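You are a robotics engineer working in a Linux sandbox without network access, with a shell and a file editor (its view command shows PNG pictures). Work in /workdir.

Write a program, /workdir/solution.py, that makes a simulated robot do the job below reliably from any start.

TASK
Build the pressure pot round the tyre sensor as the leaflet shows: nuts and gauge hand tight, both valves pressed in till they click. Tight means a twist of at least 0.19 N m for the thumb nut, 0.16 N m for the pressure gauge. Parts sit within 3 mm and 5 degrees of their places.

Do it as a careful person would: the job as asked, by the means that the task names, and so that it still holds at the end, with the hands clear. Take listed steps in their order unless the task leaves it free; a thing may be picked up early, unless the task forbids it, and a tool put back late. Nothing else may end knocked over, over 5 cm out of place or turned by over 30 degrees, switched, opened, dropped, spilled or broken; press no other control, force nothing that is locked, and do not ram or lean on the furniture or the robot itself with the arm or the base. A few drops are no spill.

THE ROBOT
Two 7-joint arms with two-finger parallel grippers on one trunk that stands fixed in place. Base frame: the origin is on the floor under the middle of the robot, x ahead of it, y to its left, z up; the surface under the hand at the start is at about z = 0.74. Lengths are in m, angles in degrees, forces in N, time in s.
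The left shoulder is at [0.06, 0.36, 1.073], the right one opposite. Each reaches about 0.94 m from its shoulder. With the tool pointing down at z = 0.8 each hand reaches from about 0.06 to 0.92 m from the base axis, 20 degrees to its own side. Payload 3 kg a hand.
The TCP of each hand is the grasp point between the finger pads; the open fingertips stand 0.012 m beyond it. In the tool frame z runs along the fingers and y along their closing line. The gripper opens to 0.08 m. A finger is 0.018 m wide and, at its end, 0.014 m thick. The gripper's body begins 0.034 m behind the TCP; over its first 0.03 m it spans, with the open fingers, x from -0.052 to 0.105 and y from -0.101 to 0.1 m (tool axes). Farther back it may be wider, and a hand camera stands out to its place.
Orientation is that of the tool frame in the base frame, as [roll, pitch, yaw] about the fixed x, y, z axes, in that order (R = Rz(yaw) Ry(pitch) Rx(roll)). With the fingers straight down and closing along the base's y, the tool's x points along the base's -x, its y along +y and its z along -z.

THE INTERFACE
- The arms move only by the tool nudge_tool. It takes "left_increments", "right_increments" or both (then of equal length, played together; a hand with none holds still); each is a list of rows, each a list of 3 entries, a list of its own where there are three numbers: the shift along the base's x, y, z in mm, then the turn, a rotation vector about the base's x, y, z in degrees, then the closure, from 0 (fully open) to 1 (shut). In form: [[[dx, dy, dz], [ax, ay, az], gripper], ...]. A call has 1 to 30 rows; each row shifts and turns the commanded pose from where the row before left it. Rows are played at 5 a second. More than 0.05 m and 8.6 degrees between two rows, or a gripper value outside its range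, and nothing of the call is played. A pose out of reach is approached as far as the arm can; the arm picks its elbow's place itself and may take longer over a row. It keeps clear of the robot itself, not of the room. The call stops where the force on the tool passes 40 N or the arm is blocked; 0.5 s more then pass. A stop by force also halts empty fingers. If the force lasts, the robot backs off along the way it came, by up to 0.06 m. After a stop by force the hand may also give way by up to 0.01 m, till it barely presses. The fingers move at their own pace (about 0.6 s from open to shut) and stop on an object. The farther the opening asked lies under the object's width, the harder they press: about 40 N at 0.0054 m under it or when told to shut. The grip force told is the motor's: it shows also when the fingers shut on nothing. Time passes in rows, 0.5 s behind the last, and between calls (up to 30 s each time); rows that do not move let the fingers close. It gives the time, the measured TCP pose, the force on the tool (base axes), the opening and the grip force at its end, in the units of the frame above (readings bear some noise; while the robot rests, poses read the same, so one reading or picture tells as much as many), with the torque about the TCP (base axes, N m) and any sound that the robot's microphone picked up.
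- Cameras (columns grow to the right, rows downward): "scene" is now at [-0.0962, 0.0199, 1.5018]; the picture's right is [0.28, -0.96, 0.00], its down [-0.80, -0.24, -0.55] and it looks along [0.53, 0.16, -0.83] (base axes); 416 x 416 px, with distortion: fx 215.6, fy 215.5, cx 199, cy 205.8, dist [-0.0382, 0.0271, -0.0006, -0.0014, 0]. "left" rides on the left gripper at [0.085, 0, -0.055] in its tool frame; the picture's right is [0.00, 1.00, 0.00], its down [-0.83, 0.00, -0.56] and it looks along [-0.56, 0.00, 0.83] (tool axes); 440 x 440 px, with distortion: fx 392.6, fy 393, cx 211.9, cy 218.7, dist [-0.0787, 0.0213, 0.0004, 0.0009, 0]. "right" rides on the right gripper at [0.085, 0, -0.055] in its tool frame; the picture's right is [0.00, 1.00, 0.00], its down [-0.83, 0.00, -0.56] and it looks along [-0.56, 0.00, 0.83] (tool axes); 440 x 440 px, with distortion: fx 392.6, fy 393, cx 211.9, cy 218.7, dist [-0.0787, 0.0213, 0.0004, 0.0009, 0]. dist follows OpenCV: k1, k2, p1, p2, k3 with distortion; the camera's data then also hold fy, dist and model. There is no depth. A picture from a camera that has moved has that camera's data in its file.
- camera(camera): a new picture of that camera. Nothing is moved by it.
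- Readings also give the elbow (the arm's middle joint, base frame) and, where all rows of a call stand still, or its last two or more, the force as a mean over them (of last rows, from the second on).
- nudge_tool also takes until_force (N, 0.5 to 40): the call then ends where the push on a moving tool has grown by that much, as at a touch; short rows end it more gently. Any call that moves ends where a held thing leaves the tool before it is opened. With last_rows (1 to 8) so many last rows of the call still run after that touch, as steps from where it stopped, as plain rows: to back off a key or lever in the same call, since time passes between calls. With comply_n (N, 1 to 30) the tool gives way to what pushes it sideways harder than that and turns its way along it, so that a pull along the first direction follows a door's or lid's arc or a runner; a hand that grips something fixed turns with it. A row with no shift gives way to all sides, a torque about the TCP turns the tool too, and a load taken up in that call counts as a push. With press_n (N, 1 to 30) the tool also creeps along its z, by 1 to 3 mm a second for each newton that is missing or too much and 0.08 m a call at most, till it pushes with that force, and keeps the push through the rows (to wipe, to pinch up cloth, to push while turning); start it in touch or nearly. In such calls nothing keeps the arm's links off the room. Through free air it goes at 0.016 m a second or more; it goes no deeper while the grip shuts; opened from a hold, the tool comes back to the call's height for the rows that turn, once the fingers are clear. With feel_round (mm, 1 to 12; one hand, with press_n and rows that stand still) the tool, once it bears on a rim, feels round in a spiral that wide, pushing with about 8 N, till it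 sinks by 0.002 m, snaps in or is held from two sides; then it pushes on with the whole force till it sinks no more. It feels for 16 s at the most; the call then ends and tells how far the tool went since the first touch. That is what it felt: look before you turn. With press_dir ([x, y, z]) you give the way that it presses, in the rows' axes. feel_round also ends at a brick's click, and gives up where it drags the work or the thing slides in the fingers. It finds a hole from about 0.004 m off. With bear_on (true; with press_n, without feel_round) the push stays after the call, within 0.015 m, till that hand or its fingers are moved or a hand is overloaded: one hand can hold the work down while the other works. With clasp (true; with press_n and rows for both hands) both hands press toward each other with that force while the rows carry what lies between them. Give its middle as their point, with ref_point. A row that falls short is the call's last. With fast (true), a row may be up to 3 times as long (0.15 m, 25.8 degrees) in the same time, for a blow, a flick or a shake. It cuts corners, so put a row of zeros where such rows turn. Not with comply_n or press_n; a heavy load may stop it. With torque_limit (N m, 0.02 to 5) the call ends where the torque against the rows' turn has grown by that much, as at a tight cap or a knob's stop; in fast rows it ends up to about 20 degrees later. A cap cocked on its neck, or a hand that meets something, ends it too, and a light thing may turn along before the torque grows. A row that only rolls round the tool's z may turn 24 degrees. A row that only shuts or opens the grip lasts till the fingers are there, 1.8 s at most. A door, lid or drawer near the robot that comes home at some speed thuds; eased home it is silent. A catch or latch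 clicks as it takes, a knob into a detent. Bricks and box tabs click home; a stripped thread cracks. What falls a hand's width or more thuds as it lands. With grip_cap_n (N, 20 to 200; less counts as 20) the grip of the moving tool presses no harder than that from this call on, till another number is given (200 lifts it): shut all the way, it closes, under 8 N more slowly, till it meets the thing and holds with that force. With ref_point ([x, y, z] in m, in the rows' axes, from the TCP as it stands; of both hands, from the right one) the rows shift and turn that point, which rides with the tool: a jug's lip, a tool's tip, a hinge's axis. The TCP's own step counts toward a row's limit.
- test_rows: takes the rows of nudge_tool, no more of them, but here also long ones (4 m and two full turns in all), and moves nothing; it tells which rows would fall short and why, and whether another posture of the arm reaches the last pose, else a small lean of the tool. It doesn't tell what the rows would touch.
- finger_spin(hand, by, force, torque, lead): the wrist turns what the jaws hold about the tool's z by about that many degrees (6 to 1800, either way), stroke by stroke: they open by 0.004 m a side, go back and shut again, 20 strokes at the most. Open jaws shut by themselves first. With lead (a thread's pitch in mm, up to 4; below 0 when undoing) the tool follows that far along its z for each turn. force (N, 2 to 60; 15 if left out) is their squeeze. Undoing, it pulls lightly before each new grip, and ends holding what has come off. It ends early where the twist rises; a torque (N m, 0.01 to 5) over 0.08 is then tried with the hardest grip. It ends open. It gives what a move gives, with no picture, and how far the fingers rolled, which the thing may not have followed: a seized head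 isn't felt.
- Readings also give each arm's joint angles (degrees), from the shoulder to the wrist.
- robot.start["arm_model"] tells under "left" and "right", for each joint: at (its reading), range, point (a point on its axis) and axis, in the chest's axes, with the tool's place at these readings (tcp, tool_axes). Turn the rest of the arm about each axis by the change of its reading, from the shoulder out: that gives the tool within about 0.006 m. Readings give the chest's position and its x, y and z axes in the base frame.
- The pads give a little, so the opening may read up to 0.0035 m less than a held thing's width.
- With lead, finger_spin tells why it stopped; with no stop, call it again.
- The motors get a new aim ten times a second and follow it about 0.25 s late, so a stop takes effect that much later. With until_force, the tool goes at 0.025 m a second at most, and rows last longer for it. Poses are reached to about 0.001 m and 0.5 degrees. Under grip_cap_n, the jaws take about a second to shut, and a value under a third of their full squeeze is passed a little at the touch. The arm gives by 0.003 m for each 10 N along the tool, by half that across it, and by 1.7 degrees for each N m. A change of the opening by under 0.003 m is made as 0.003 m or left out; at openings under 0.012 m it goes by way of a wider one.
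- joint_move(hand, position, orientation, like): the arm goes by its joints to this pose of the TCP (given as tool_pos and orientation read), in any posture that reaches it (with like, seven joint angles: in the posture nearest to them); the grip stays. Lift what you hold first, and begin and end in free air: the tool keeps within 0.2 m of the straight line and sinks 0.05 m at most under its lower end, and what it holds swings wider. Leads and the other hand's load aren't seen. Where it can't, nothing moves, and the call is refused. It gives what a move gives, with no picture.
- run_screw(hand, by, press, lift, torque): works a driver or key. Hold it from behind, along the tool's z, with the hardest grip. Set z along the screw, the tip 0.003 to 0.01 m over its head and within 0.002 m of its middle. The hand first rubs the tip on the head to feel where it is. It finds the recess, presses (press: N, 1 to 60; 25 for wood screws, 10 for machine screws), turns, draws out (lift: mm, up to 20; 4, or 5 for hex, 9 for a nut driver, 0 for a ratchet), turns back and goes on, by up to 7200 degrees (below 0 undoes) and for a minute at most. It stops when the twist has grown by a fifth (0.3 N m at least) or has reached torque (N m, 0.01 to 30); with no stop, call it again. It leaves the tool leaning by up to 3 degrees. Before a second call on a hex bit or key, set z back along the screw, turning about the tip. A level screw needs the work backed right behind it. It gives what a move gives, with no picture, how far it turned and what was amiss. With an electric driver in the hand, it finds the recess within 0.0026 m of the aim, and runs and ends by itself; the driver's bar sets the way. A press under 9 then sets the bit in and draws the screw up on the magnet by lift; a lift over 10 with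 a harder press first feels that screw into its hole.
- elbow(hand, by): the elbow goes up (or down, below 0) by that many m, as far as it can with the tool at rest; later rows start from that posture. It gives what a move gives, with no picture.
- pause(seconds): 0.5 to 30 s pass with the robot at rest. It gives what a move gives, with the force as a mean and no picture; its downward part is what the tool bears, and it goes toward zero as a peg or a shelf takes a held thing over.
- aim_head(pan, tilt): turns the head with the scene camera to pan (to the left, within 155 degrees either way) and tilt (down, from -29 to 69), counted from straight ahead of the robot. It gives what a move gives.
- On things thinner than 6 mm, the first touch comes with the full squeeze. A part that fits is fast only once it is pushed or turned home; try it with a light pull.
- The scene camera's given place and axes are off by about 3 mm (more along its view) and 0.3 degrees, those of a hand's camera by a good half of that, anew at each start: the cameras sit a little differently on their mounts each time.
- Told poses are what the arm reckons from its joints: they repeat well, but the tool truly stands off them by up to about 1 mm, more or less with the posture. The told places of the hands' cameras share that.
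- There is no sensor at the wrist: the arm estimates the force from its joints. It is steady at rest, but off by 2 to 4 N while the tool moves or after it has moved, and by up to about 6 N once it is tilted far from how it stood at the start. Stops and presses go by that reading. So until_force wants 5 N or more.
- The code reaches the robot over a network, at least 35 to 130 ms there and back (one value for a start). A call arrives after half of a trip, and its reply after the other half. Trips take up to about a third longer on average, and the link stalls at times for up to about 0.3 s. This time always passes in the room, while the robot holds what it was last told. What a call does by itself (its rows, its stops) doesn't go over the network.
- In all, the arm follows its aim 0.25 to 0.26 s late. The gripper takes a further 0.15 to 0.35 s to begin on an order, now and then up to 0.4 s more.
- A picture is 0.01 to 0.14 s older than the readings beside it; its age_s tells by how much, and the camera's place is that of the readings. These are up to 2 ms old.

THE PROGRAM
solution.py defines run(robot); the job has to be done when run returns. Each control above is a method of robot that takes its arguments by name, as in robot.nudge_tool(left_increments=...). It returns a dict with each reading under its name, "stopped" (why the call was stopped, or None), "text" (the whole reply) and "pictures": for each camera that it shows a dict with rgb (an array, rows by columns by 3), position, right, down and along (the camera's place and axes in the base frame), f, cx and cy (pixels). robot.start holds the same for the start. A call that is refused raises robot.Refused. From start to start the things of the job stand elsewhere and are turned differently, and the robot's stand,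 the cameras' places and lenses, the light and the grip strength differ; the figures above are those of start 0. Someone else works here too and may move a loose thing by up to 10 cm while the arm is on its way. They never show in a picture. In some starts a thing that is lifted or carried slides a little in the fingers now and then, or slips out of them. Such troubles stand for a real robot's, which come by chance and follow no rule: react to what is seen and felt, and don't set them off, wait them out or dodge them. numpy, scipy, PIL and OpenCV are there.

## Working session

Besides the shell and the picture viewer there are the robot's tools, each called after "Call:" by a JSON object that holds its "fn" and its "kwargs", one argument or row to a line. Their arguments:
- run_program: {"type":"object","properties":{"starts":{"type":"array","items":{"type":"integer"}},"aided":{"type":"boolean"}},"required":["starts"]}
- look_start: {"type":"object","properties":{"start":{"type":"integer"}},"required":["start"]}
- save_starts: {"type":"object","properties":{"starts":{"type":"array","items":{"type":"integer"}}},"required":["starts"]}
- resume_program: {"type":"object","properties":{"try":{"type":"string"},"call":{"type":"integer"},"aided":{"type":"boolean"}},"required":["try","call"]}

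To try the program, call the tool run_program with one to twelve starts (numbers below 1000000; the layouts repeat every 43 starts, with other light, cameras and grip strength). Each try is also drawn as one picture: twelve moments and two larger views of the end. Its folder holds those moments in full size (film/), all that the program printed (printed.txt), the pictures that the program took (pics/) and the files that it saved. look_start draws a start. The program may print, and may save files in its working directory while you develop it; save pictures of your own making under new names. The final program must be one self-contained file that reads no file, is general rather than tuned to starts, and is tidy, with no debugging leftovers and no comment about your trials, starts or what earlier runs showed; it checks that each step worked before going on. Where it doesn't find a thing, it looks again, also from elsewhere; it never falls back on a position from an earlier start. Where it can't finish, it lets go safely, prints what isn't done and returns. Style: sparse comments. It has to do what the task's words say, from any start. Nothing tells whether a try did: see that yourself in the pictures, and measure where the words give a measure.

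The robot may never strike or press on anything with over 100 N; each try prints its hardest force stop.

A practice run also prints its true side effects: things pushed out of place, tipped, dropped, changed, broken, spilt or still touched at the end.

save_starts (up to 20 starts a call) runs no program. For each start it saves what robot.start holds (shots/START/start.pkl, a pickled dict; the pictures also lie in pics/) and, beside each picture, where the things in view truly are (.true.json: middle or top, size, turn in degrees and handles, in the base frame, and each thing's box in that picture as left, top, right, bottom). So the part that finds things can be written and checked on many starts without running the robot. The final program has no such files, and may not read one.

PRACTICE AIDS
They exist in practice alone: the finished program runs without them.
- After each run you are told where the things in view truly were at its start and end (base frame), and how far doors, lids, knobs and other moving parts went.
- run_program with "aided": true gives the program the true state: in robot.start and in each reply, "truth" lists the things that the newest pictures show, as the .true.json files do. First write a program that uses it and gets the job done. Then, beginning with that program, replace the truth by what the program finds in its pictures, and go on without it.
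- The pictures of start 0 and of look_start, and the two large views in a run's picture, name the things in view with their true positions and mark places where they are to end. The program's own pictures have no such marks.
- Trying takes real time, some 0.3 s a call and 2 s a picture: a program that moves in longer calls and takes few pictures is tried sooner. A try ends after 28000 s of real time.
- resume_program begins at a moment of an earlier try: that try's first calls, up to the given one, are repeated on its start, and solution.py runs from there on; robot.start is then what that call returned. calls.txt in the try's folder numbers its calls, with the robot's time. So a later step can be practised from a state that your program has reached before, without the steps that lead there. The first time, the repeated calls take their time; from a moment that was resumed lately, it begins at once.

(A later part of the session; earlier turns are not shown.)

```bash
cd /workdir; cat dev/build.py; cat src/a_geom.py src/b_models.py src/c_vision.py
```

```text
import sys,glob
final='--final' in sys.argv; args=[a for a in sys.argv[1:] if a!='--final']
skip=[a[1:] for a in args if a.startswith('-')]
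parts=[open(f).read().strip('\n') for f in sorted(glob.glob('/workdir/src/*.py')) if not any(f.split('/')[-1].startswith(k) for k in skip)]
parts+=[open('/workdir/dev/'+a).read().strip('\n') for a in args if not a.startswith('-')]
text='\n\n\n'.join(parts)+'\n'
if final: text=''.join(l for l in text.splitlines(True) if not l.rstrip().endswith('#D'))
compile(text,'solution.py','exec')
open('/workdir/solution.py','w').write(text)
import contextlib
import copy
import functools
import itertools

import cv2
import numpy as np
from scipy import ndimage
from scipy.spatial.transform import Rotation

# Lengths are in mm, angles in degrees, poses are 4 x 4 matrices in the base frame.
X, Y, Z = np.eye(3)
TABLE_Z, BOARD_Z = 740.0, 751.0
DOWN = np.diag([-1.0, 1.0, -1.0])


def unit(v):
    v = np.asarray(v, float)
    return v / (np.linalg.norm(v, axis=-1, keepdims=True) + 1e-12)


def turn(axis, angle=1.0):
    return Rotation.from_rotvec(np.asarray(axis, float) * angle, degrees=True).as_matrix()


def rotvec(R):
    return Rotation.from_matrix(R).as_rotvec(degrees=True)


def pose(p=(0, 0, 0), R=np.eye(3)):
    T = np.eye(4)
    T[:3, :3], T[:3, 3] = R, p
    return T


def flat(x, y, z, yaw=0.0):
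    return pose((x, y, z), turn(Z, yaw))


def inv(T):
    return pose(-T[:3, :3].T @ T[:3, 3], T[:3, :3].T)


def apply(T, P):
    return np.asarray(P, float) @ T[:3, :3].T + T[:3, 3]


def shifted(T, d):
    return pose(T[:3, 3] + d, T[:3, :3])


def yaw_of(v):
    return float(np.degrees(np.arctan2(v[1], v[0])))


def heading(yaw):
    return np.array([np.cos(np.radians(yaw)), np.sin(np.radians(yaw)), 0.0])


def wrap(a, period=360.0):
    return (a + period / 2) % period - period / 2


def angle(a, b):
    return float(np.degrees(np.arccos(np.clip(unit(a) @ unit(b), -1, 1))))


def swing(a, b):
    """The smallest rotation that takes direction a to b."""
    axis = np.cross(unit(a), unit(b))
    if np.linalg.norm(axis) < 1e-9:
        axis = np.cross(a, X if abs(unit(a)[0]) < 0.9 else Y)
    return turn(unit(axis), angle(a, b))


def gap(a, b):
    return float(np.linalg.norm(np.asarray(a)[:2] - np.asarray(b)[:2]))


class Round:
    """A cylinder, bored or not, along the z of its own frame."""

    def __init__(self, r, z0, z1, bore=0.0, at=None, rims="tb", wall=True, holes="tb", arcs=None, colour="grey"):
        self.r, self.z0, self.z1, self.bore = r, z0, z1, bore
        self.at = np.eye(4) if at is None else at
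        self.wall, self.arcs, self.colour, self.glass = wall, arcs, colour, colour in ("teal", None)
        ends = {"t": z1, "b": z0}
        self.circles = [(r, ends[e]) for e in rims] + [(bore, ends[e]) for e in holes if bore]
        ring = np.array([heading(a) for a in range(0, 360, 15)])
        self.corners = np.vstack([r * ring + z * Z for z in (z0, z1)])
        self.mouths = [bore * ring + z * Z for z in (z0, z1) if bore]

    def lines(self, eye, step):
        P, D = [np.zeros((0, 3))], [np.zeros((0, 3))]
        for r, z in self.circles:
            a = np.linspace(0, 2 * np.pi, max(12, int(2 * np.pi * r / step)), endpoint=False)
            if self.arcs and r == self.r:
                a = a[self.arcs(np.degrees(a))]
            P.append(np.c_[r * np.cos(a), r * np.sin(a), np.full(len(a), z)])
            D.append(np.c_[-np.sin(a), np.cos(a), np.zeros(len(a))])
        far = np.hypot(eye[0], eye[1])
        if self.wall and far > self.r:
            n = max(1, int((self.z1 - self.z0) / step))
            z = self.z0 + (np.arange(n) + 0.5) * (self.z1 - self.z0) / n
            for side in (-1, 1):
                a = np.arctan2(eye[1], eye[0]) + side * np.arccos(self.r / far)
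                P.append(np.c_[np.full(n, self.r * np.cos(a)), np.full(n, self.r * np.sin(a)), z])
                D.append(np.tile(Z, (n, 1)))
        return np.vstack(P), np.vstack(D)

    def hides(self, P, eye, margin):
        d = eye - P
        dz = np.where(abs(d[:, 2]) < 1e-6, 1e-6, d[:, 2])
        ta, tb = (self.z0 - margin - P[:, 2]) / dz, (self.z1 + margin - P[:, 2]) / dz
        lo, hi = np.maximum(np.minimum(ta, tb), 0), np.minimum(np.maximum(ta, tb), 1)
        p, d = P[:, :2], d[:, :2]
        near = np.clip(-(p * d).sum(1) / ((d * d).sum(1) + 1e-9), lo, np.maximum(lo, hi))
        r_lo, r_hi, r_near = (np.linalg.norm(p + t[:, None] * d, axis=1) for t in (lo, hi, near))
        return (lo < hi) & (r_near < self.r + margin) & (np.maximum(r_lo, r_hi) > self.bore - margin)

    def distance(self, P):
        rho = np.hypot(P[..., 0], P[..., 1])
        dr = np.maximum(rho - self.r, self.bore - rho) if self.bore else rho - self.r
        dz = np.maximum(P[..., 2] - self.z1, self.z0 - P[..., 2])
        return np.hypot(np.maximum(dr, 0), np.maximum(dz, 0)) + np.minimum(np.maximum(dr, dz), 0)

    def shell(self, step):
        rings = [(self.r, z) for z in np.linspace(self.z0, self.z1, int((self.z1 - self.z0) / step) + 2)]
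        rings += [(r, z) for r in np.arange(self.bore, self.r, step) for z in (self.z0, self.z1)]
        P = []
        for r, z in rings:
            a = np.linspace(0, 2 * np.pi, max(8, int(2 * np.pi * r / step)), endpoint=False)
            P.append(np.c_[r * np.cos(a), r * np.sin(a), np.full(len(a), z)])
        return np.vstack(P)


class Block:
    """A box whose upright edges may be rounded."""

    mouths = ()

    def __init__(self, xs, ys, zs, corner=0.0, at=None, rims="tb", colour="grey"):
        self.lo, self.hi = np.array([xs, ys, zs], float).T
        self.at = np.eye(4) if at is None else at
        self.corner, self.rims, self.colour, self.glass = corner, rims, colour, colour is None
        ring = self.outline(corner / 2)[0] if corner else np.array([[x, y, 0] for x in xs for y in ys])
        self.corners = np.vstack([ring + z * Z for z in zs])

    def outline(self, step):
        c, (x0, y0, _), (x1, y1, _) = self.corner, self.lo, self.hi
        hubs = np.array([[x1 - c, y1 - c, 0], [x0 + c, y1 - c, 0], [x0 + c, y0 + c, 0], [x1 - c, y0 + c, 0]])
        P, D = [], []
        for k in range(4):
            n = int(c * np.pi / 2 / step)
            for a in 90 * k + (np.arange(n) + 0.5) * 90 / max(n, 1):
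                P.append([hubs[k] + c * heading(a)])
                D.append([heading(a + 90)])
            side = hubs[(k + 1) % 4] - hubs[k]
            n = int(np.linalg.norm(side) / step)
            P.append(hubs[k] + c * heading(90 * k + 90) + np.outer((np.arange(n) + 0.5) / max(n, 1), side))
            D.append(np.tile(unit(side), (n, 1)))
        return np.vstack(P), np.vstack(D)

    def lines(self, eye, step):
        if not self.rims:
            return np.zeros((0, 3)), np.zeros((0, 3))
        P, D = self.outline(step)
        ends = {"t": self.hi[2], "b": self.lo[2]}
        return np.vstack([P + ends[e] * Z for e in self.rims]), np.vstack([D] * len(self.rims))

    def hides(self, P, eye, margin):
        if self.corner:
            t = np.linspace(0, 1, 25) ** 2 * np.linalg.norm(self.hi - self.lo)
            return (self.distance(P[:, None] + unit(eye - P)[:, None] * t[:, None]) < margin).any(1)
        d = np.where(abs(eye - P) < 1e-6, 1e-6, eye - P)
        ta, tb = (self.lo - margin - P) / d, (self.hi + margin - P) / d
        return np.maximum(np.minimum(ta, tb).max(1), 0) < np.minimum(np.maximum(ta, tb).min(1), 1)

    def distance(self, P):
        q = abs(P - (self.lo + self.hi) / 2) - (self.hi - self.lo) / 2
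        a, b = q[..., 0] + self.corner, q[..., 1] + self.corner
        dr = np.hypot(np.maximum(a, 0), np.maximum(b, 0)) + np.minimum(np.maximum(a, b), 0) - self.corner
        return np.hypot(np.maximum(dr, 0), np.maximum(q[..., 2], 0)) + np.minimum(np.maximum(dr, q[..., 2]), 0)

    def shell(self, step):
        axes = [np.linspace(a, b, max(2, int(np.ceil((b - a) / step)) + 1)) for a, b in zip(self.lo, self.hi)]
        P = np.stack(np.meshgrid(*axes, indexing="ij"), -1).reshape(-1, 3)
        return P[((P == self.lo) | (P == self.hi)).any(1)]


class Wire:
    """Edges to be seen, with no body."""

    glass = True

    def __init__(self, points):
        self.points, self.at = np.array(points, float), np.eye(4)

    def lines(self, eye, step):
        P, D = [], []
        for a, b in zip(self.points, self.points[1:]):
            n = max(1, int(np.linalg.norm(b - a) / step))
            P.append(a + np.outer((np.arange(n) + 0.5) / n, b - a))
            D.append(np.tile(unit(b - a), (n, 1)))
        return np.vstack(P), np.vstack(D)


def hidden(P, eye, bodies, margin):
    """Which points the (shape, pose) pairs hide from the eye."""
    out = np.zeros(len(P), bool)
    for shape, T in bodies:
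        for piece in shape:
            if not piece.glass:
                back = inv(T @ piece.at)
                out |= piece.hides(apply(back, P), apply(back, eye), margin)
    return out


def distance(P, bodies):
    out = np.full(np.shape(P)[:-1], 1e4)
    for shape, T in bodies:
        for piece in shape:
            out = np.minimum(out, piece.distance(apply(inv(T @ piece.at), P)))
    return out


@functools.lru_cache(1024)
def piece_shell(piece, step):
    return apply(piece.at, piece.shell(step))


def shell(shape, step):
    return np.vstack([piece_shell(piece, step) for piece in shape])


def placed(shape, T):
    """The shape as it lies in a frame where its pose is T."""
    pieces = [copy.copy(piece) for piece in shape]
    for piece in pieces:
        piece.at = T @ piece.at
    return pieces
ROD_RADIUS, ROD_TOP, PLATE_TOP, DISC_TOP, SOCKET_TOP = 61.0, 106.0, 16.0, 26.0, 30.0
SEAL_HEIGHT, TUBE_HEIGHT, LID_PLATE, LID_TOP, WASHER_HEIGHT = 5.0, 55.0, 8.0, 28.0, 3.0
LID_LEVEL = PLATE_TOP + 2 * SEAL_HEIGHT + TUBE_HEIGHT
RODS = [ROD_RADIUS * heading(a) for a in (0, 120, 240)]
SOCKETS = {"safety valve": np.array([-78.0, -55.0, SOCKET_TOP]), "filler valve": np.array([-78.0, 55.0, SOCKET_TOP])}
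VALVE_STEM, GAUGE_STEM, BRACKET_HEIGHT = 11.7, 9.0, 6.0
STEM = pose((14.5, 0, 8.3), turn(Y, 69.7))

SHAPES = {
    "base": [Block((-96.6, 77.3), (-79.4, 79.4), (2.3, PLATE_TOP - 0.3), colour="blue"), Block((-94, 75), (-77, 77), (0, 2), rims="", colour=None),
             Round(46.7, PLATE_TOP, 22, rims="t", wall=False), Round(45.6, 22, DISC_TOP, rims="t", wall=False),
             Block((-23.5, 11.5), (-36, 36), (DISC_TOP, DISC_TOP + BRACKET_HEIGHT), rims="", colour=None),
             Round(10.8, PLATE_TOP, SOCKET_TOP - 0.2, 3.7, pose(SOCKETS["safety valve"] * [1, 1, 0]), holes="t", colour="red"),
             Round(10.8, PLATE_TOP, SOCKET_TOP - 0.2, 6.05, pose(SOCKETS["filler valve"] * [1, 1, 0]), holes="t", colour="brass"),
             *[Round(2.95, PLATE_TOP, ROD_TOP - 1.3, at=pose(p), rims="") for p in RODS],
             *[Round(2.15, ROD_TOP - 1.3, ROD_TOP - 0.3, at=pose(p), rims="t", wall=False) for p in RODS]],
    "safety valve": [Round(3.4, 0, 11.5, rims="b"), Round(7.8, 11.5, 29.5, rims="b", colour="red"),
                     Round(9.75, 29.5, 37.2, colour="red")],
    "filler valve": [Round(4.8, 0, 11.6, rims="b", colour="brass"), Round(8.8, 11.6, 27.6, colour="brass"),
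                     Round(6, 27.6, 29.5, rims="", wall=False, colour="brass"), Round(3.6, 29.5, 47.3, rims="t", colour="brass")],
    "sensor": [Block((-14.5, 14.5), (-33, 33), (0.1, 13.1), 8, colour="black"), Block((-8.1, 8.1), (3.8, 26.1), (13.4, 13.41), rims="t"),
               Round(6.7, 3, 20, at=STEM, rims="t"), Round(4.4, 20, 31, at=STEM, rims="", wall=False),
               Round(3.7, 31, 37.5, at=STEM, colour="brass")],
    "seal": [Round(56.4, 0.3, SEAL_HEIGHT - 0.6, 48.3, colour="red")],
    "tube": [Round(54.45, 0, TUBE_HEIGHT - 1, 48.4, colour="teal")],
    "lid": [Round(56.9, 0.2, LID_PLATE - 0.3, arcs=lambda a: abs(wrap(a, 120)) > 11.5),
            Round(16.1, LID_PLATE - 0.3, LID_TOP - 0.8, 6.35, holes="t"),
            *[Round(12, 0.2, LID_PLATE - 0.3, 3.45, flat(*p, yaw_of(p)), arcs=lambda a: abs(wrap(a)) < 112) for p in RODS]],
    "washer": [Round(8.8, 0, WASHER_HEIGHT, 3.8)],
    "nut": [Round(7.4, 0, 5, 3.1, rims="b", colour="brass"), Round(12.6, 5, 14.3, 3.4, colour="black")],
    "gauge": [Round(5, 0, 18.5, rims="b", colour="brass"), Round(24.9, 18.5, 34.7, colour="black"), Round(25.3, 34.7, 39.8, rims="t"),
              Round(22.4, 39.8, 39.81, rims="t", wall=False)],
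}
POT = Round(56.4, 0, TUBE_HEIGHT + SEAL_HEIGHT)

# The board's frame lies on its top face, x away from the robot.
PEGS = [np.array([-35.0, y, 8.0]) for y in (-150, -205, -260)]
HOLDER_TOP = 14.3
HOLDERS = {kind: Round(radius, 0, HOLDER_TOP, bore, flat(x, -330, 0), holes="t")
           for kind, x, radius, bore in (("safety valve", -75, 12.2, 4.3), ("filler valve", 0, 13.6, 5.6), ("gauge", 95, 13.6, 5.6))}
RAILS = [Block((x - 60, x + 60), (y + s - 2.5, y + s + 2.5), (0, 8), rims="t")
         for x, y in ((85, 330), (-65, 330), (80, -190)) for s in (-30, 30)]
BOARD = [Block((-165, 165), (-400, 400), (TABLE_Z - BOARD_Z, 0), rims="t"), *HOLDERS.values(), *RAILS,
         *[Round(5.5, 0, 8, at=pose(p * [1, 1, 0]), rims="", wall=False) for p in PEGS]]
FLOOR = [Block((x, x + 100), (y, y + 200), (-1, 0)) for x in (-299, -199, -99) for y in range(-700, 700, 200)]
# The leaflet's frame lies on the table at the middle of its front foot.
LEAFLET = [Block((-2, 100), (-222, 222), (0, 290), at=pose(R=turn(Y, 20)))]

MOUNT = pose((85, 0, -54.45), np.array([Y, -unit([0.8266, 0, 0.5628]), unit([-0.5628, 0, 0.8266])]).T)
PAD_OUTLINE = np.array([
    [9.81, 8.74, -2.06], [9.82, 8.52, 9.22], [9.68, -1.95, 9.11], [1.66, 0.23, 13.06], [1.49, 0.29, 11.02],
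    [-3.29, 0.22, 13.18], [-8.02, 0.21, 11.98], [-10.3, 0.5, 7.39], [-6.39, 0.48, 2.37], [-9.46, 0.25, 1.98],
    [-6.73, -0.85, -5.9], [-7.22, 7.55, -5.82]])
TIP = 12.0
PALM = [Block((-23.5, 23.5), (-103, 103), (-70, -34)), Block((-31, 31), (-103, 103), (-120, -70)),
        Block((-53, -23), (-19, 19), (-80, -41)),
        Block((-20, 20), (-18, 18), (-26, 1), at=MOUNT @ pose(R=turn(Z, 90))),
        Block((23, 80), (-7, 7), (-100, -70)), Round(47, -260, -107)]


@functools.lru_cache(64)
def fingers(opening):
    half = opening / 2
    return [Block((-w, w), sorted((s * (half + a), s * (half + b))), zs)
            for s in (-1, 1) for w, a, b, zs in ((9, 0, 14.5, (-6, TIP)), (10, 7, 21, (-16, -6)), (11, 11, 27, (-34, -16)))]


def pad_outlines(opening):
    return [Wire((PAD_OUTLINE + Y * opening / 2) * [1, s, 1]) for s in (-1, 1)]
class View:
    """A picture with its camera; a hand's view also knows where the tool and the fingers were."""

    def __init__(self, picture, arm=None):
        u, _, vt = np.linalg.svd(np.array([picture["right"], picture["down"], picture["along"]], float).T)
        self.told = pose(1000 * np.array(picture["position"], float), u @ vt)
        self.camera = self.told
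        self.focal = np.array([picture["f"], picture.get("fy", picture["f"])], float)
        self.centre = np.array([picture["cx"], picture["cy"]], float)
        self.dist = np.array(picture.get("dist", np.zeros(5)), float)
        self.rgb = np.asarray(picture["rgb"], np.float32)
        self.size = np.array(self.rgb.shape[1::-1])
        self.arm, self.covers, self.shades = arm, [], None
        if arm:
            self.tool, self.opening = self.told @ inv(MOUNT), arm.opening
            self.camera, self.covers = self.tool @ arm.mount, [(fingers(self.opening), self.tool)]
        r, g, b = cv2.split(cv2.GaussianBlur(self.rgb, (0, 0), 0.7) / np.median(self.rgb, axis=(0, 1)).clip(1)
                            * np.median(self.rgb[..., 1]))
        tones = cv2.merge([(r + g + b) / 3, 1.5 * (r - g), 1.5 * (b - g)])
        self.slopes = [cv2.Scharr(tones, cv2.CV_32F, k, 1 - k) / 32 for k in (1, 0)]
        self.light = cv2.GaussianBlur(tones[..., 0], (0, 0), 2)
        self.grain = float(np.median(np.linalg.norm(self.slopes[0], axis=-1)))

    @property
    def eye(self):
        return self.camera[:3, 3]

    def from_tool(self):
        """The same view with the tool's frame for the world."""
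        view = copy.copy(self)
        view.camera, view.covers = self.arm.mount, [(fingers(self.opening), np.eye(4))]
        return view

    def project(self, P):
        q = (np.asarray(P, float) - self.eye) @ self.camera[:3, :3]
        depth = np.maximum(q[..., 2], 1.0)
        x, y = np.clip(q[..., 0] / depth, -2, 2), np.clip(q[..., 1] / depth, -2, 2)
        k1, k2, p1, p2, k3 = self.dist
        r = x * x + y * y
        return self.centre + self.focal * np.stack(
            [x * k + 2 * p1 * x * y + p2 * (r + 2 * x * x), y * k + p1 * (r + 2 * y * y) + 2 * p2 * x * y], -1)

    def rays(self, uv):
        K = np.array([[self.focal[0], 0, self.centre[0]], [0, self.focal[1], self.centre[1]], [0, 0, 1]])
        xy = cv2.undistortPoints(np.asarray(uv, float).reshape(-1, 1, 2), K, self.dist)[:, 0]
        return unit(np.c_[xy, np.ones(len(xy))] @ self.camera[:3, :3].T)

    def on_level(self, uv, z):
        d = self.rays(uv)
        return self.eye + d * ((z - self.eye[2]) / np.minimum(d[:, 2], -1e-3))[:, None]

    def inside(self, uv, margin=3):
        return ((uv > margin) & (uv < self.size - 1 - margin)).all(-1)

    def edge_strength(self, uv, normal):
        """Contrast across the given normals at these pixels, against the picture's grain."""
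        u, v = (np.ascontiguousarray(uv[..., k], np.float32) for k in (0, 1))
        gx, gy = (cv2.remap(s, u, v, cv2.INTER_CUBIC) for s in self.slopes)
        nx, ny = normal[..., 0, None], normal[..., 1, None]
        across = np.linalg.norm(gx * nx + gy * ny, axis=-1)
        along = np.linalg.norm(gy * nx - gx * ny, axis=-1)
        return np.maximum(across - 0.7 * along, 0)


class Trace:
    """The visible edges of a posed shape in one view, and the picture's edges along their normals."""

    def __init__(self, view, shape, T, reach, covers=(), spacing=3.0):
        step = spacing * np.linalg.norm(T[:3, 3] - view.eye) / view.focal[0]
        P, D = [], []
        for piece in shape:
            at = T @ piece.at
            p, d = piece.lines(apply(inv(at), view.eye), step)
            P.append(apply(at, p))
            D.append(d @ at[:3, :3].T)
        P, D = np.vstack(P), np.vstack(D)
        keep = view.inside(view.project(P))
        P, D = P[keep], D[keep]
        keep = ~(hidden(P, view.eye, [(shape, T), *covers], -0.15) | hidden(P, view.eye, view.covers, 0.7))
        P, D = P[keep], D[keep]
        uv = view.project(P)
        jac = np.stack([(view.project(P + 0.1 * e) - uv) / 0.1 for e in (X, Y, Z)], -1)
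        tangent = unit(np.einsum("nij,nj->ni", jac, D))
        self.view, self.P, self.uv = view, P, uv
        self.normal = np.c_[-tangent[:, 1], tangent[:, 0]]
        self.pull = np.einsum("ni,nij->nj", self.normal, jac)
        self.light = view.light[uv[:, 1].astype(int), uv[:, 0].astype(int)]
        self.offsets = np.arange(-reach, reach + 0.1, 0.5)
        if not len(P):
            self.profile = np.zeros((0, len(self.offsets)))
            return
        at = uv[:, None] + self.normal[:, None] * self.offsets[:, None]
        normal = np.broadcast_to(self.normal[:, None], at.shape)
        self.profile = sum(view.edge_strength(at + k * tangent[:, None], normal) for k in (-1, 0, 1)) / 3

    def peaks(self):
        e = self.profile
        left, mid, right = e[:, :-2], e[:, 1:-1], e[:, 2:]
        top = (mid >= left) & (mid > right)
        place = self.offsets[1:-1] + 0.25 * np.clip((left - right) / np.minimum(left - 2 * mid + right, -1e-9), -1, 1)
        soft = 2 * self.view.grain + 0.015 * self.light[:, None]
        return place, top * mid ** 2 / (mid ** 2 + soft ** 2)

    def match(self, shift, width):
        """For each edge point, the likely offset of its edge in the picture and how sure that is."""
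        place, weight = self.peaks()
        w = weight * np.exp(-0.5 * ((place - shift[:, None]) / width) ** 2)
        total = w.sum(1)
        return (w * place).sum(1) / (total + 1e-9), total / (total + 0.25)

    def support(self, width):
        place, weight = self.peaks()
        return (weight * np.exp(-0.5 * (place / width) ** 2)).max(1, initial=0)

    def about(self, centre):
        return np.c_[self.pull, np.radians(np.cross(self.P - centre, self.pull))]


def moved(T, x):
    return pose(T[:3, 3] + x[:3], turn(x[3:]) @ T[:3, :3])


def fit(views, shape, T, spread, widths=(3.0, 1.5, 0.8), covers=(), spacing=3.0):
    """Pull a shape onto the edges in the views. spread: how far each shift and turn may be off."""
    prior = np.diag(1 / np.square(np.asarray(spread, float) + 1e-4))
    start = T
    for width in widths:
        traces = [Trace(v, shape, T, 2.5 * width + 2, covers, spacing) for v in views]
        jac = [t.about(T[:3, 3]) for t in traces]
        off = np.r_[T[:3, 3] - start[:3, 3], rotvec(T[:3, :3] @ start[:3, :3].T)]
        x = np.zeros(6)
        for _ in range(4):
            H, g = prior.copy(), -prior @ off
            for t, J in zip(traces, jac):
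                target, sure = t.match(J @ x, width)
                Jw = J.T * sure / (2 * width) ** 2
                H += Jw @ J
                g += Jw @ target
            x = np.linalg.solve(H, g)
        T = moved(T, x)
    return T, support(views, shape, T, covers, spacing)


def support(views, shape, T, covers=(), spacing=3.0, width=0.8):
    """The share of the shape's visible edges that the views bear out."""
    s = np.concatenate([Trace(v, shape, T, 2 * width + 1.5, covers, spacing).support(width) for v in views])
    return float(s.sum() / (len(s) + 3))


def find_mount(view):
    """Where the camera really sits on its hand, from the outline of the open finger pads."""
    bare = copy.copy(view)
    bare.camera, bare.covers = MOUNT, []
    T, share = max((fit([bare], pad_outlines(view.opening), pose(depth * MOUNT[:3, 2]), [2, 2, 2, 0.1, 0.1, 0.1],
                        (8, 5, 3, 1.5, 0.8, 0.8), spacing=2) for depth in (0, -4, 4)), key=lambda found: found[1])
    return inv(T) @ MOUNT, share
```

```bash
cd /workdir; cat src/d_detect.py
```

```text
COLOURS = ("grey", "red", "brass", "blue", "teal", "black", "dark")


def ramp(x, low, high):
    return np.clip((x - low) / (high - low), 0, 1)


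def tints(view):
    """Red and blue against green at each pixel; shadows hardly change them."""
    logs = np.log(cv2.GaussianBlur(view.rgb, (0, 0), 0.9) + 2)
    return logs[..., [0, 2]] - logs[..., 1:2]


def board_tint(view, board):
    uv = np.mgrid[4:view.size[0]:6, 4:view.size[1]:6].reshape(2, -1).T
    uv = uv[(abs(apply(inv(board), view.on_level(uv, BOARD_Z))[:, :2]) < [150, 385]).all(1)]
    seen = tints(view)[uv[:, 1], uv[:, 0]]
    tint = np.median(seen[seen[:, 1] <= np.median(seen[:, 1])], 0)
    for _ in range(4):
        tint = np.median(seen[np.linalg.norm(seen - tint, axis=1) < 0.06], 0)
    return tint


def colours(view):
    """How far each pixel has each of the parts' colours."""
    if view.shades is None:
        r, b = np.moveaxis(tints(view) - view.arm.tint, -1, 0)
        red, blue = ramp(r + 0.3 * np.minimum(b, 0), 0.25, 0.5), ramp(b - r, 0.4, 0.5)
        teal = ramp(-r - 0.37 * b, 0.03, 0.07) * ramp(b, -0.1, -0.03) * (1 - ramp(b, 0.16, 0.24))
        brass = ramp(-b - 1.5 * np.maximum(r, 0) - 4 / (view.light + 1), 0.02, 0.17)
        grey = ramp(b, 0.03, 0.13) * (1 - red) * (1 - blue) * (1 - teal)
        light = cv2.GaussianBlur(view.rgb.mean(-1), (0, 0), 0.9) + 2
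        dark = ramp(np.log(cv2.morphologyEx(light, cv2.MORPH_CLOSE, np.ones((91, 91), np.uint8)) / light), 0.45, 0.9)
        dark *= (1 - red) * (1 - brass) * (1 - blue) * ramp(b - r, -0.45, -0.15)
        view.shades = np.stack([grey, red, brass, blue, teal, np.maximum(grey, dark), dark], -1).astype(np.float32)
    return view.shades


def paint(view, bodies, size, origin=0.0, scale=1.0):
    """An image of the bodies that holds the number of each one's colour, counted from one."""
    image = np.zeros(size[::-1], np.uint8)

    def fill(canvas, P, value):
        hull = cv2.convexHull(((view.project(P) - origin) * scale * 16).clip(-1e6, 1e6).astype(np.int32))
        return cv2.fillConvexPoly(canvas, hull, value, cv2.LINE_8, 4)

    pieces = [(piece, T @ piece.at) for shape, T in bodies for piece in shape if piece.colour]
    for piece, at in sorted(pieces, key=lambda item: apply(item[1], item[0].corners)[:, 2].mean()):
        corners = apply(at, piece.corners)
        corners = corners[(corners - view.eye) @ view.camera[:3, 2] > 5]
        if len(corners) < 3:
            continue
        solid = fill(np.zeros_like(image), corners, 1)
        if piece.mouths:
            near, far = (fill(np.zeros_like(image), apply(at, mouth), 1) for mouth in piece.mouths)
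            solid &= ~(near & far)
        image[solid > 0] = COLOURS.index(piece.colour) + 1
    return image


def unexplained(view, bodies):
    """The pixels that neither the fingers nor these bodies take up."""
    taken = paint(view, [*view.covers, *bodies], tuple(view.size))
    return (cv2.dilate(taken, np.ones((5, 5), np.uint8)) == 0).astype(np.float32)


def vacant(view, kind, world, skip):
    """The pixels where a thing may show: clear of all others, or standing out from the pot by its colour."""
    free, colour = unexplained(view, world.showing(skip)), SIGNS[kind][0]
    pot = [thing for thing in world.things if thing not in skip and (thing.kind == "base" or thing.seat is not None)]
    if kind == "lid" and len(pot) > 4:
        return unexplained(view, world.showing([*skip, *pot]))
    if colour == "grey" or not pot:
        return free
    alike = [([piece for piece in thing.shape if piece.colour == colour], thing.T) for thing in pot]
    own = colours(view)[..., COLOURS.index("dark" if colour == "black" else colour)] > 0.5
    return np.maximum(free, own * unexplained(view, world.showing([*skip, *pot]) + alike))


class Window:
    """The colours round a place in one view, for laying a shape's silhouette over them."""

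    def __init__(self, view, kind, centre, free, slack=0.0):
        self.view, self.kind = view, kind
        density = view.focal[0] / np.linalg.norm(centre - view.eye)
        radius = 1.2 * RADII[kind] + 9
        self.scale = min(2.0, 50 / (radius * density))
        self.half, self.slack = int(radius * density * self.scale), int(slack * density * self.scale)
        self.rim = cv2.getStructuringElement(cv2.MORPH_ELLIPSE, (2 * int(6 * density * self.scale) + 1,) * 2)
        self.middle = view.project(centre)
        reach = self.half + self.slack
        grid = (self.middle + np.moveaxis(np.mgrid[-reach:reach + 1, -reach:reach + 1][::-1], 0, -1) / self.scale).astype(np.float32)
        self.free = cv2.remap(free, grid, None, cv2.INTER_LINEAR)
        own = sorted({COLOURS.index(piece.colour) for piece in SHAPES[kind] if piece.colour})
        self.shades = {k + 1: cv2.remap(colours(view)[..., k], grid, None, cv2.INTER_LINEAR) * self.free for k in own}
        self.stray = np.max(list(self.shades.values()), 0)

    def scores(self, T):
        """The overlap of silhouette and colours for each shift within the slack."""
        image = paint(self.view, [(SHAPES[self.kind], T)], (2 * self.half + 1,) * 2, self.middle - self.half / self.scale, self.scale)
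        body = (image > 0).astype(np.float32)

        def total(picture, mask):
            return cv2.matchTemplate(picture, mask.astype(np.float32), cv2.TM_CCORR)

        right = sum(total(shade, image == k) for k, shade in self.shades.items())
        return right / (0.4 * total(self.free, body) + 0.6 * body.sum() + total(self.stray, cv2.dilate(body, self.rim) - body) + 1)

    def best(self, T):
        scores = self.scores(T)
        row, column = np.unravel_index(scores.argmax(), scores.shape)
        centre = apply(T, MIDDLES[self.kind])
        there = self.view.on_level(self.view.project(centre) + (np.array([column, row]) - self.slack) / self.scale, centre[2])[0]
        return float(scores.max()), shifted(T, there - centre)


def directions(n):
    k = np.arange(n) + 0.5
    z = 1 - 2 * k / n
    return [np.sqrt(1 - h * h) * heading(137.508 * a) + h * Z for a, h in zip(k, z)]


MIDDLES = {kind: Z * (shell(shape, 5)[:, 2].max() / 2 if kind != "base" else DISC_TOP) for kind, shape in SHAPES.items()}
RADII = {kind: np.linalg.norm(shell(shape, 5) - MIDDLES[kind], axis=1).max() for kind, shape in SHAPES.items()}
TUMBLES = [np.eye(3), turn(X, 180)] + [swing(Z, d) for d in directions(170)]
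ATTITUDES = {kind: [np.eye(3)] for kind in SHAPES} | {kind: TUMBLES for kind in ("safety valve", "filler valve", "nut")} | {
    kind: [turn(Z, a) for a in range(0, period, 6)] for kind, period in (("base", 360), ("sensor", 360), ("lid", 120))}
# The attitudes in which a thing may be found after a fall.
UPSETS = ATTITUDES | {"gauge": TUMBLES} | {
    kind: [R for R in TUMBLES if R[2, 2] > -0.05] for kind in ("tube", "seal", "washer")} | {
    kind: ATTITUDES[kind] + [R @ turn(Z, a) for R in TUMBLES for a in spins] for kind, spins in (("lid", (0, 40, 80)), ("sensor", range(0, 360, 30)))}
# How each kind shows from above: its main colour in a ring of these radii, this high over the board.
SIGNS = {"base": ("blue", 55, 78, 16), "seal": ("red", 48, 57, 10), "tube": ("teal", 48, 55, 54), "lid": ("grey", 0, 57, 14),
         "gauge": ("black", 0, 25, 36), "sensor": ("black", 0, 22, 10), "safety valve": ("red", 0, 11, 8),
         "filler valve": ("brass", 0, 11, 8), "nut": ("black", 0, 12, 8), "washer": ("grey", 3, 9, 10)}
TILTS = {"safety valve": 12, "filler valve": 12, "nut": 12, "sensor": 10, "gauge": 2, "seal": 0.6, "washer": 1, "lid": 1}
LIFTS = {"seal": 8, "lid": 8, "washer": 8, "gauge": 3}
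SHINY = ("lid", "washer", "gauge")


def resting(kind, R, place, world):
    """The pose of a thing that lies at this place in this attitude."""
    corners = (np.vstack([apply(piece.at, piece.corners) for piece in SHAPES[kind]]) - MIDDLES[kind]) @ R.T + [*place[:2], 0]
    ground = BOARD_Z if kind == "base" else world.ground(corners)
    height = (ground - corners[:, 2]).max()
    height = max(height, BOARD_Z - corners[:, 2].min() + LIFTS[kind]) if kind in LIFTS else height
    return pose(np.array([*place[:2], height]) - R @ MIDDLES[kind], R)


def spots(kind, views, frees, world, count):
    """The likeliest places for a kind of thing on and round the board."""
    colour, inner, outer, level = SIGNS[kind]
    grid = apply(world.board, np.moveaxis(np.mgrid[-280:320:2.0, -600:600:2.0, level:level + 1], 0, -1)[:, :, 0])
    if kind != "base":
        grid[..., 2] += world.ground(grid) - BOARD_Z
    total, weight = np.zeros((2, *grid.shape[:2]), np.float32)
    for view, free in zip(views, frees):
        uv = view.project(grid).astype(np.float32)
        central = np.exp(-np.square((uv - view.centre) / view.focal).sum(-1) * 12)
        total += cv2.remap(colours(view)[..., COLOURS.index(colour)] * free, uv, None, cv2.INTER_LINEAR) * central
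        weight += cv2.remap(np.ones_like(free), uv, None, cv2.INTER_LINEAR) * central
    reach = int(0.65 * outer + 3)
    r = 2 * np.hypot(*np.mgrid[-reach:reach + 1, -reach:reach + 1])
    ring, beyond = (r >= inner) & (r <= outer), (r > 1.1 * outer + 2) & (r <= 2 * reach)
    vote = cv2.filter2D(total / (weight + 1e-4), -1, ring / ring.sum() - 0.7 * beyond / beyond.sum())
    peaks = np.argwhere((vote == ndimage.maximum_filter(vote, int(outer) + 3)) & (vote > 0.12))
    return [grid[i, j] for i, j in sorted(peaks, key=lambda peak: -vote[tuple(peak)])[:count]]


def guess(kind, view, free, place, world, slack, attitudes):
    """The pose near this place whose silhouette suits the colours best, and its overlap."""
    window = Window(view, kind, apply(resting(kind, np.eye(3), place, world), MIDDLES[kind]), free, slack)
    return max((window.best(resting(kind, R, place, world)) for R in attitudes), key=lambda found: found[0])


def overlaps(kind, T, views, frees):
    return [float(Window(v, kind, apply(T, MIDDLES[kind]), free).scores(T).max()) for v, free in zip(views, frees)]


def centred(T, windows):
    """The pose shifted so that the silhouette lies on its colours in every window, and the mean overlap."""
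    middle = MIDDLES[windows[0].kind]
    centre = apply(T, middle)
    H, g, scores = 0.02 * np.eye(3), 0.02 * centre, []
    for window in windows:
        score, there = window.best(T)
        ray = unit(apply(there, middle) - window.view.eye)
        across = (np.eye(3) - np.outer(ray, ray)) * score ** 2
        H, g = H + across, g + across @ window.view.eye
        scores.append(score)
    return shifted(T, np.linalg.solve(H, g) - centre), np.mean(scores)


def refit(kind, T, views, spread, covers=(), widths=(3.0, 1.5, 0.8)):
    """Fit a kind of thing to the edges, turning it about its middle."""
    middle = pose(MIDDLES[kind])
    found, share = fit(views, placed(SHAPES[kind], inv(middle)), T @ middle, spread, widths, covers, 2.0)
    return found @ inv(middle), share


def ears_turned(views, T):
    """A lid's pose, turned about its axis so that the ears lie on their edges."""
    plate, ears = SHAPES["lid"][:2], SHAPES["lid"][2:]
    return max((T @ flat(0, 0, 0, a) for a in range(-60, 60, 2)), key=lambda U: support(views, ears, U, [(plate, U)], width=2.0))


def nodded(kind, T, step, axes):
    return [T @ pose(MIDDLES[kind], turn(axis, step)) @ pose(-MIDDLES[kind]) for axis in axes]


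def tumbled(kind, views, frees, centre):
    """The likeliest poses of a thing that may lie any way up round this point."""
    middle, windows = MIDDLES[kind], [Window(view, kind, centre, free, 5 + 0.1 * RADII[kind]) for view, free in zip(views, frees)]
    tries = sorted((centred(pose(centre - R @ middle, R), windows) for R in UPSETS[kind]), key=lambda t: -t[1])[:60]
    if RADII[kind] > 30:
        tries = tries[:12]
        for step in (10, 10, 5, 2.5):
            tries = [max((centred(U, windows) for U in nodded(kind, T, step, (0 * X, X, -X, Y, -Y, Z, -Z))), key=lambda t: t[1]) for T, _ in tries]
    tries.sort(key=lambda t: -t[1] - 2 * support(views, SHAPES[kind], t[0], width=2.0))
    return [T for T, _ in tries[:6]]


def way_up(kind, T, views, covers):
    """Of the pose of a lid or sensor and its overturned twin, the upright one if its boss or label shows, with the share of its edges."""
    body, mark = SHAPES[kind][:2]
    middle = body.corners[:, 2].mean() * Z
    twins = [refit(kind, U, views, [2, 2, 2, 12, 12, 4], covers, (4, 3, 2, 1.2, 0.8)) for U in (T, T @ pose(2 * middle, turn(X, 180)))]
    down, up = sorted(twins, key=lambda twin: twin[0][2, 2])
    log("way up", r1(support(views, [mark], up[0], [([body], up[0]), *covers], 2.0, 1.2), 2), r1(up[1], 2), r1(down[1], 2))  #D
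    return up if support(views, [mark], up[0], [([body], up[0]), *covers], 2.0, 1.2) > 0.3 else down


def locate(thing, views, world, skip):
    """The pose of a thing near its last one, with how well its colours and its edges bear it out."""
    kind, frees = thing.kind, [vacant(view, thing.kind, world, skip) for view in views]
    first = guess(kind, views[0], frees[0], thing.centre, world, 25, ATTITUDES[kind])[1]
    T = centred(first, [Window(view, kind, apply(first, MIDDLES[kind]), free, 12) for view, free in zip(views, frees)])[0]
    centre, tilt = apply(T, MIDDLES[kind]), TILTS.get(kind, 0.3)
    starts = [resting(kind, np.eye(3), centre, world) if ATTITUDES[kind] is TUMBLES else T, thing.T]
    if kind in LIFTS:
        ray = first[:3, 3] - views[0].eye
        starts += [first, shifted(first, ray * (world.ground(first[:3, 3]) - first[2, 3]) / ray[2])]
    if kind == "sensor":
        starts += nodded(kind, T, 14, (X, -X, Y, -Y))
    starts = [(T, tilt) for T in starts]
    if thing.upset and kind in ("lid", "seal"):
        starts += [(U, 12) for U in nodded(kind, T, 12, (0 * X, X, -X, Y, -Y))]
    if thing.upset and kind != "base" or ATTITUDES[kind] is TUMBLES:
        starts += [(T, 12) for T in tumbled(kind, views, frees, centre)]
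    found = []
    for T, play in starts:
        T, share = refit(kind, T, views, [2, 2, 2, play, play, max(play, 4)], world.bodies(skip), (4, 3, 2, 1.2, 0.8))
        colour = overlaps(kind, T, views, frees)
        found.append((np.mean(colour) + 2 * share - 0.12 * (play > tilt), T, max(colour) if kind in SHINY else np.mean(colour), share))
    _, T, colour, share = max(found, key=lambda fitted: fitted[0])
    if kind in ("lid", "sensor") and thing.upset and abs(T[2, 2]) > 0.6:
        T, share = way_up(kind, T, views, world.bodies(skip))
    return T, colour, share


def search(kind, views, world, skip=(), count=1, attitudes=ATTITUDES):
    """Poses of things of a kind that the views show and that are not accounted for yet."""
    frees = [vacant(view, kind, world, skip) for view in views]
    found = []
    for place in spots(kind, views, frees, world, 2 * count + 3):
        k = min(range(len(views)), key=lambda k: np.linalg.norm(views[k].project(place) - views[k].size * [0.5, 0.42]))
        found.append(guess(kind, views[k], frees[k], place, world, 8 + 0.3 * RADII[kind], attitudes[kind]))
    chosen = []
    for score, T in sorted(found, key=lambda item: -item[0]):
        if len(chosen) < count and all(gap(T[:3, 3], U[:3, 3]) > RADII[kind] for _, U in chosen):
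            chosen.append((score, T))
    return chosen


def scour(washer, views, place, world):
    """Seek a washer round a place by its edges alone, since it does not stand out from the lid; gives their share and its pose."""
    grid = np.moveaxis(np.mgrid[-130:130:1.25, -130:130:1.25, :1], 0, -1)[:, :, 0] + place
    grid[..., 2] = world.ground(grid) + WASHER_HEIGHT
    rim, vote = washer.shape[0], 0
    for view, radius, spoke in itertools.product(views, (rim.r, rim.bore), map(heading, range(0, 360, 24))):
        uv = view.project(grid + radius * spoke)
        strength = view.edge_strength(uv, unit(view.project(grid + (radius + 0.3) * spoke) - uv))
        vote = vote + np.tanh(strength / (4 * view.grain + 2))
    vote *= distance(grid - Z, world.bodies([washer])) > 1.2
    peaks = sorted(np.argwhere(vote == ndimage.maximum_filter(vote, 7)), key=lambda peak: -vote[tuple(peak)])[:12]
    fits = [refit("washer", pose(grid[i, j] - WASHER_HEIGHT * Z), views, [1, 1, 1, 1, 1, 1], world.bodies([washer])) for i, j in peaks]
    return max(((share, T) for T, share in fits), key=lambda found: found[0])


def paleness(view):
    """High for the board and the paper, low for wood."""
    return tints(view) @ np.float32([-1, 1])


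def rectangle(depth, width):
    return Block((-depth / 2, depth / 2), (-width / 2, width / 2), (0, 0)).outline(25)


def find_sheet(views, contrasts, outline, frame, ranges, steps):
    """The place and yaw at which an outline stands out best from its surroundings."""
    edge, along = outline
    for step in steps:
        pitches = (step, step, step / 5)
        places = np.stack(np.meshgrid(*[np.arange(a, b + 0.01, d) for (a, b), d in zip(ranges, pitches)]), -1).reshape(-1, 3)
        turns = turn(np.outer(places[:, 2], Z)).transpose(0, 2, 1)
        bands = [apply(frame, edge + inset * np.cross(Z, along)) @ turns + places[:, None] * [1, 1, 0] for inset in (step + 2, -step - 2)]
        total, count = 0, 0
        for view, contrast in zip(views, contrasts):
            inner, outer = (ndimage.map_coordinates(contrast, np.moveaxis(view.project(band), -1, 0)[::-1], order=1, cval=np.nan)
                            for band in bands)
            total += np.nansum(np.tanh((inner - outer) / 0.1), 1)
            count += np.isfinite(inner - outer).sum(1)
        scores = total / np.maximum(count, len(edge) / 2)
        best = places[scores.argmax()]
        ranges = [(c - 1.5 * d, c + 1.5 * d) for c, d in zip(best, pitches)]
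    return flat(best[0], best[1], 0, best[2]), float(scores.max())


def find_furniture(view):
    """The board and the leaflet in the head's picture, and how well the worse of them shows."""
    pale = paleness(view)
    board, board_score = find_sheet([view], [pale], rectangle(330, 800), pose(BOARD_Z * Z),
                                    [(350, 850), (-250, 400), (-14, 14)], (14, 5, 2))
    x, y, _ = board[:3, 3]
    face = pose(TABLE_Z * Z, turn(Y, -70)) @ pose((141, 0, 0))
    leaflet, leaflet_score = find_sheet([view], [pale + 0.3 * np.log(view.light + 2)], rectangle(282, 420), face,
                                        [(x + 150, x + 380), (y - 200, y + 200), (-17, 17)], (14, 5, 2))
    return shifted(board, BOARD_Z * Z), shifted(leaflet, TABLE_Z * Z), min(board_score, leaflet_score)


def refine_board(views, board):
    ranges = [(c - d, c + d) for c, d in zip((*board[:2, 3], yaw_of(board[:3, 0])), (24, 24, 3))]
    contrasts = [np.where(unexplained(view, []) > 0, paleness(view), np.nan) for view in views]
    rough, _ = find_sheet(views, contrasts, rectangle(330, 800), pose(BOARD_Z * Z), ranges, (6, 2))
    return fit(views, BOARD, shifted(rough, BOARD_Z * Z), [3, 3, 0, 0, 0, 0.5], (3, 1.5), spacing=5)[0]


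def find_brink(views, board):
    """The table's front edge, with the dark floor beyond it."""
    x, y, _ = apply(board, [-165, 0, 0])
    line = Wire([[0, 450, 0], [0, -450, 0]]).lines(None, 20)
    contrasts = [np.where(unexplained(view, []) > 0, 0.15 * np.log(view.light + 2), np.nan) for view in views]
    brink, score = find_sheet(views, contrasts, line, pose(TABLE_Z * Z), [(x - 150, x - 20), (y, y), (-10, 10)], (6, 2))
    return shifted(brink, TABLE_Z * Z) if score > 0.25 else flat(x - 130, y, TABLE_Z)


def refine_leaflet(views, leaflet):
    """The leaflet's pose from its foot, where the hands' pictures show that."""
    x, y, _ = leaflet[:3, 3]
    yaw = yaw_of(leaflet[:3, 0])
    contrasts = [np.where(unexplained(view, []) > 0, paleness(view) + 0.3 * np.log(view.light + 2), np.nan) for view in views]
    foot, score = find_sheet(views, contrasts, Wire([[0, 200, 0], [0, -200, 0]]).lines(None, 10), pose(TABLE_Z * Z),
                             [(x - 30, x + 30), (y, y), (yaw - 5, yaw + 5)], (4, 2, 1))
    log("leaflet", r1(score, 2), six(leaflet), six(foot))  #D
    return shifted(foot, TABLE_Z * Z) if score > 0.5 else shifted(leaflet, -8 * X)
```

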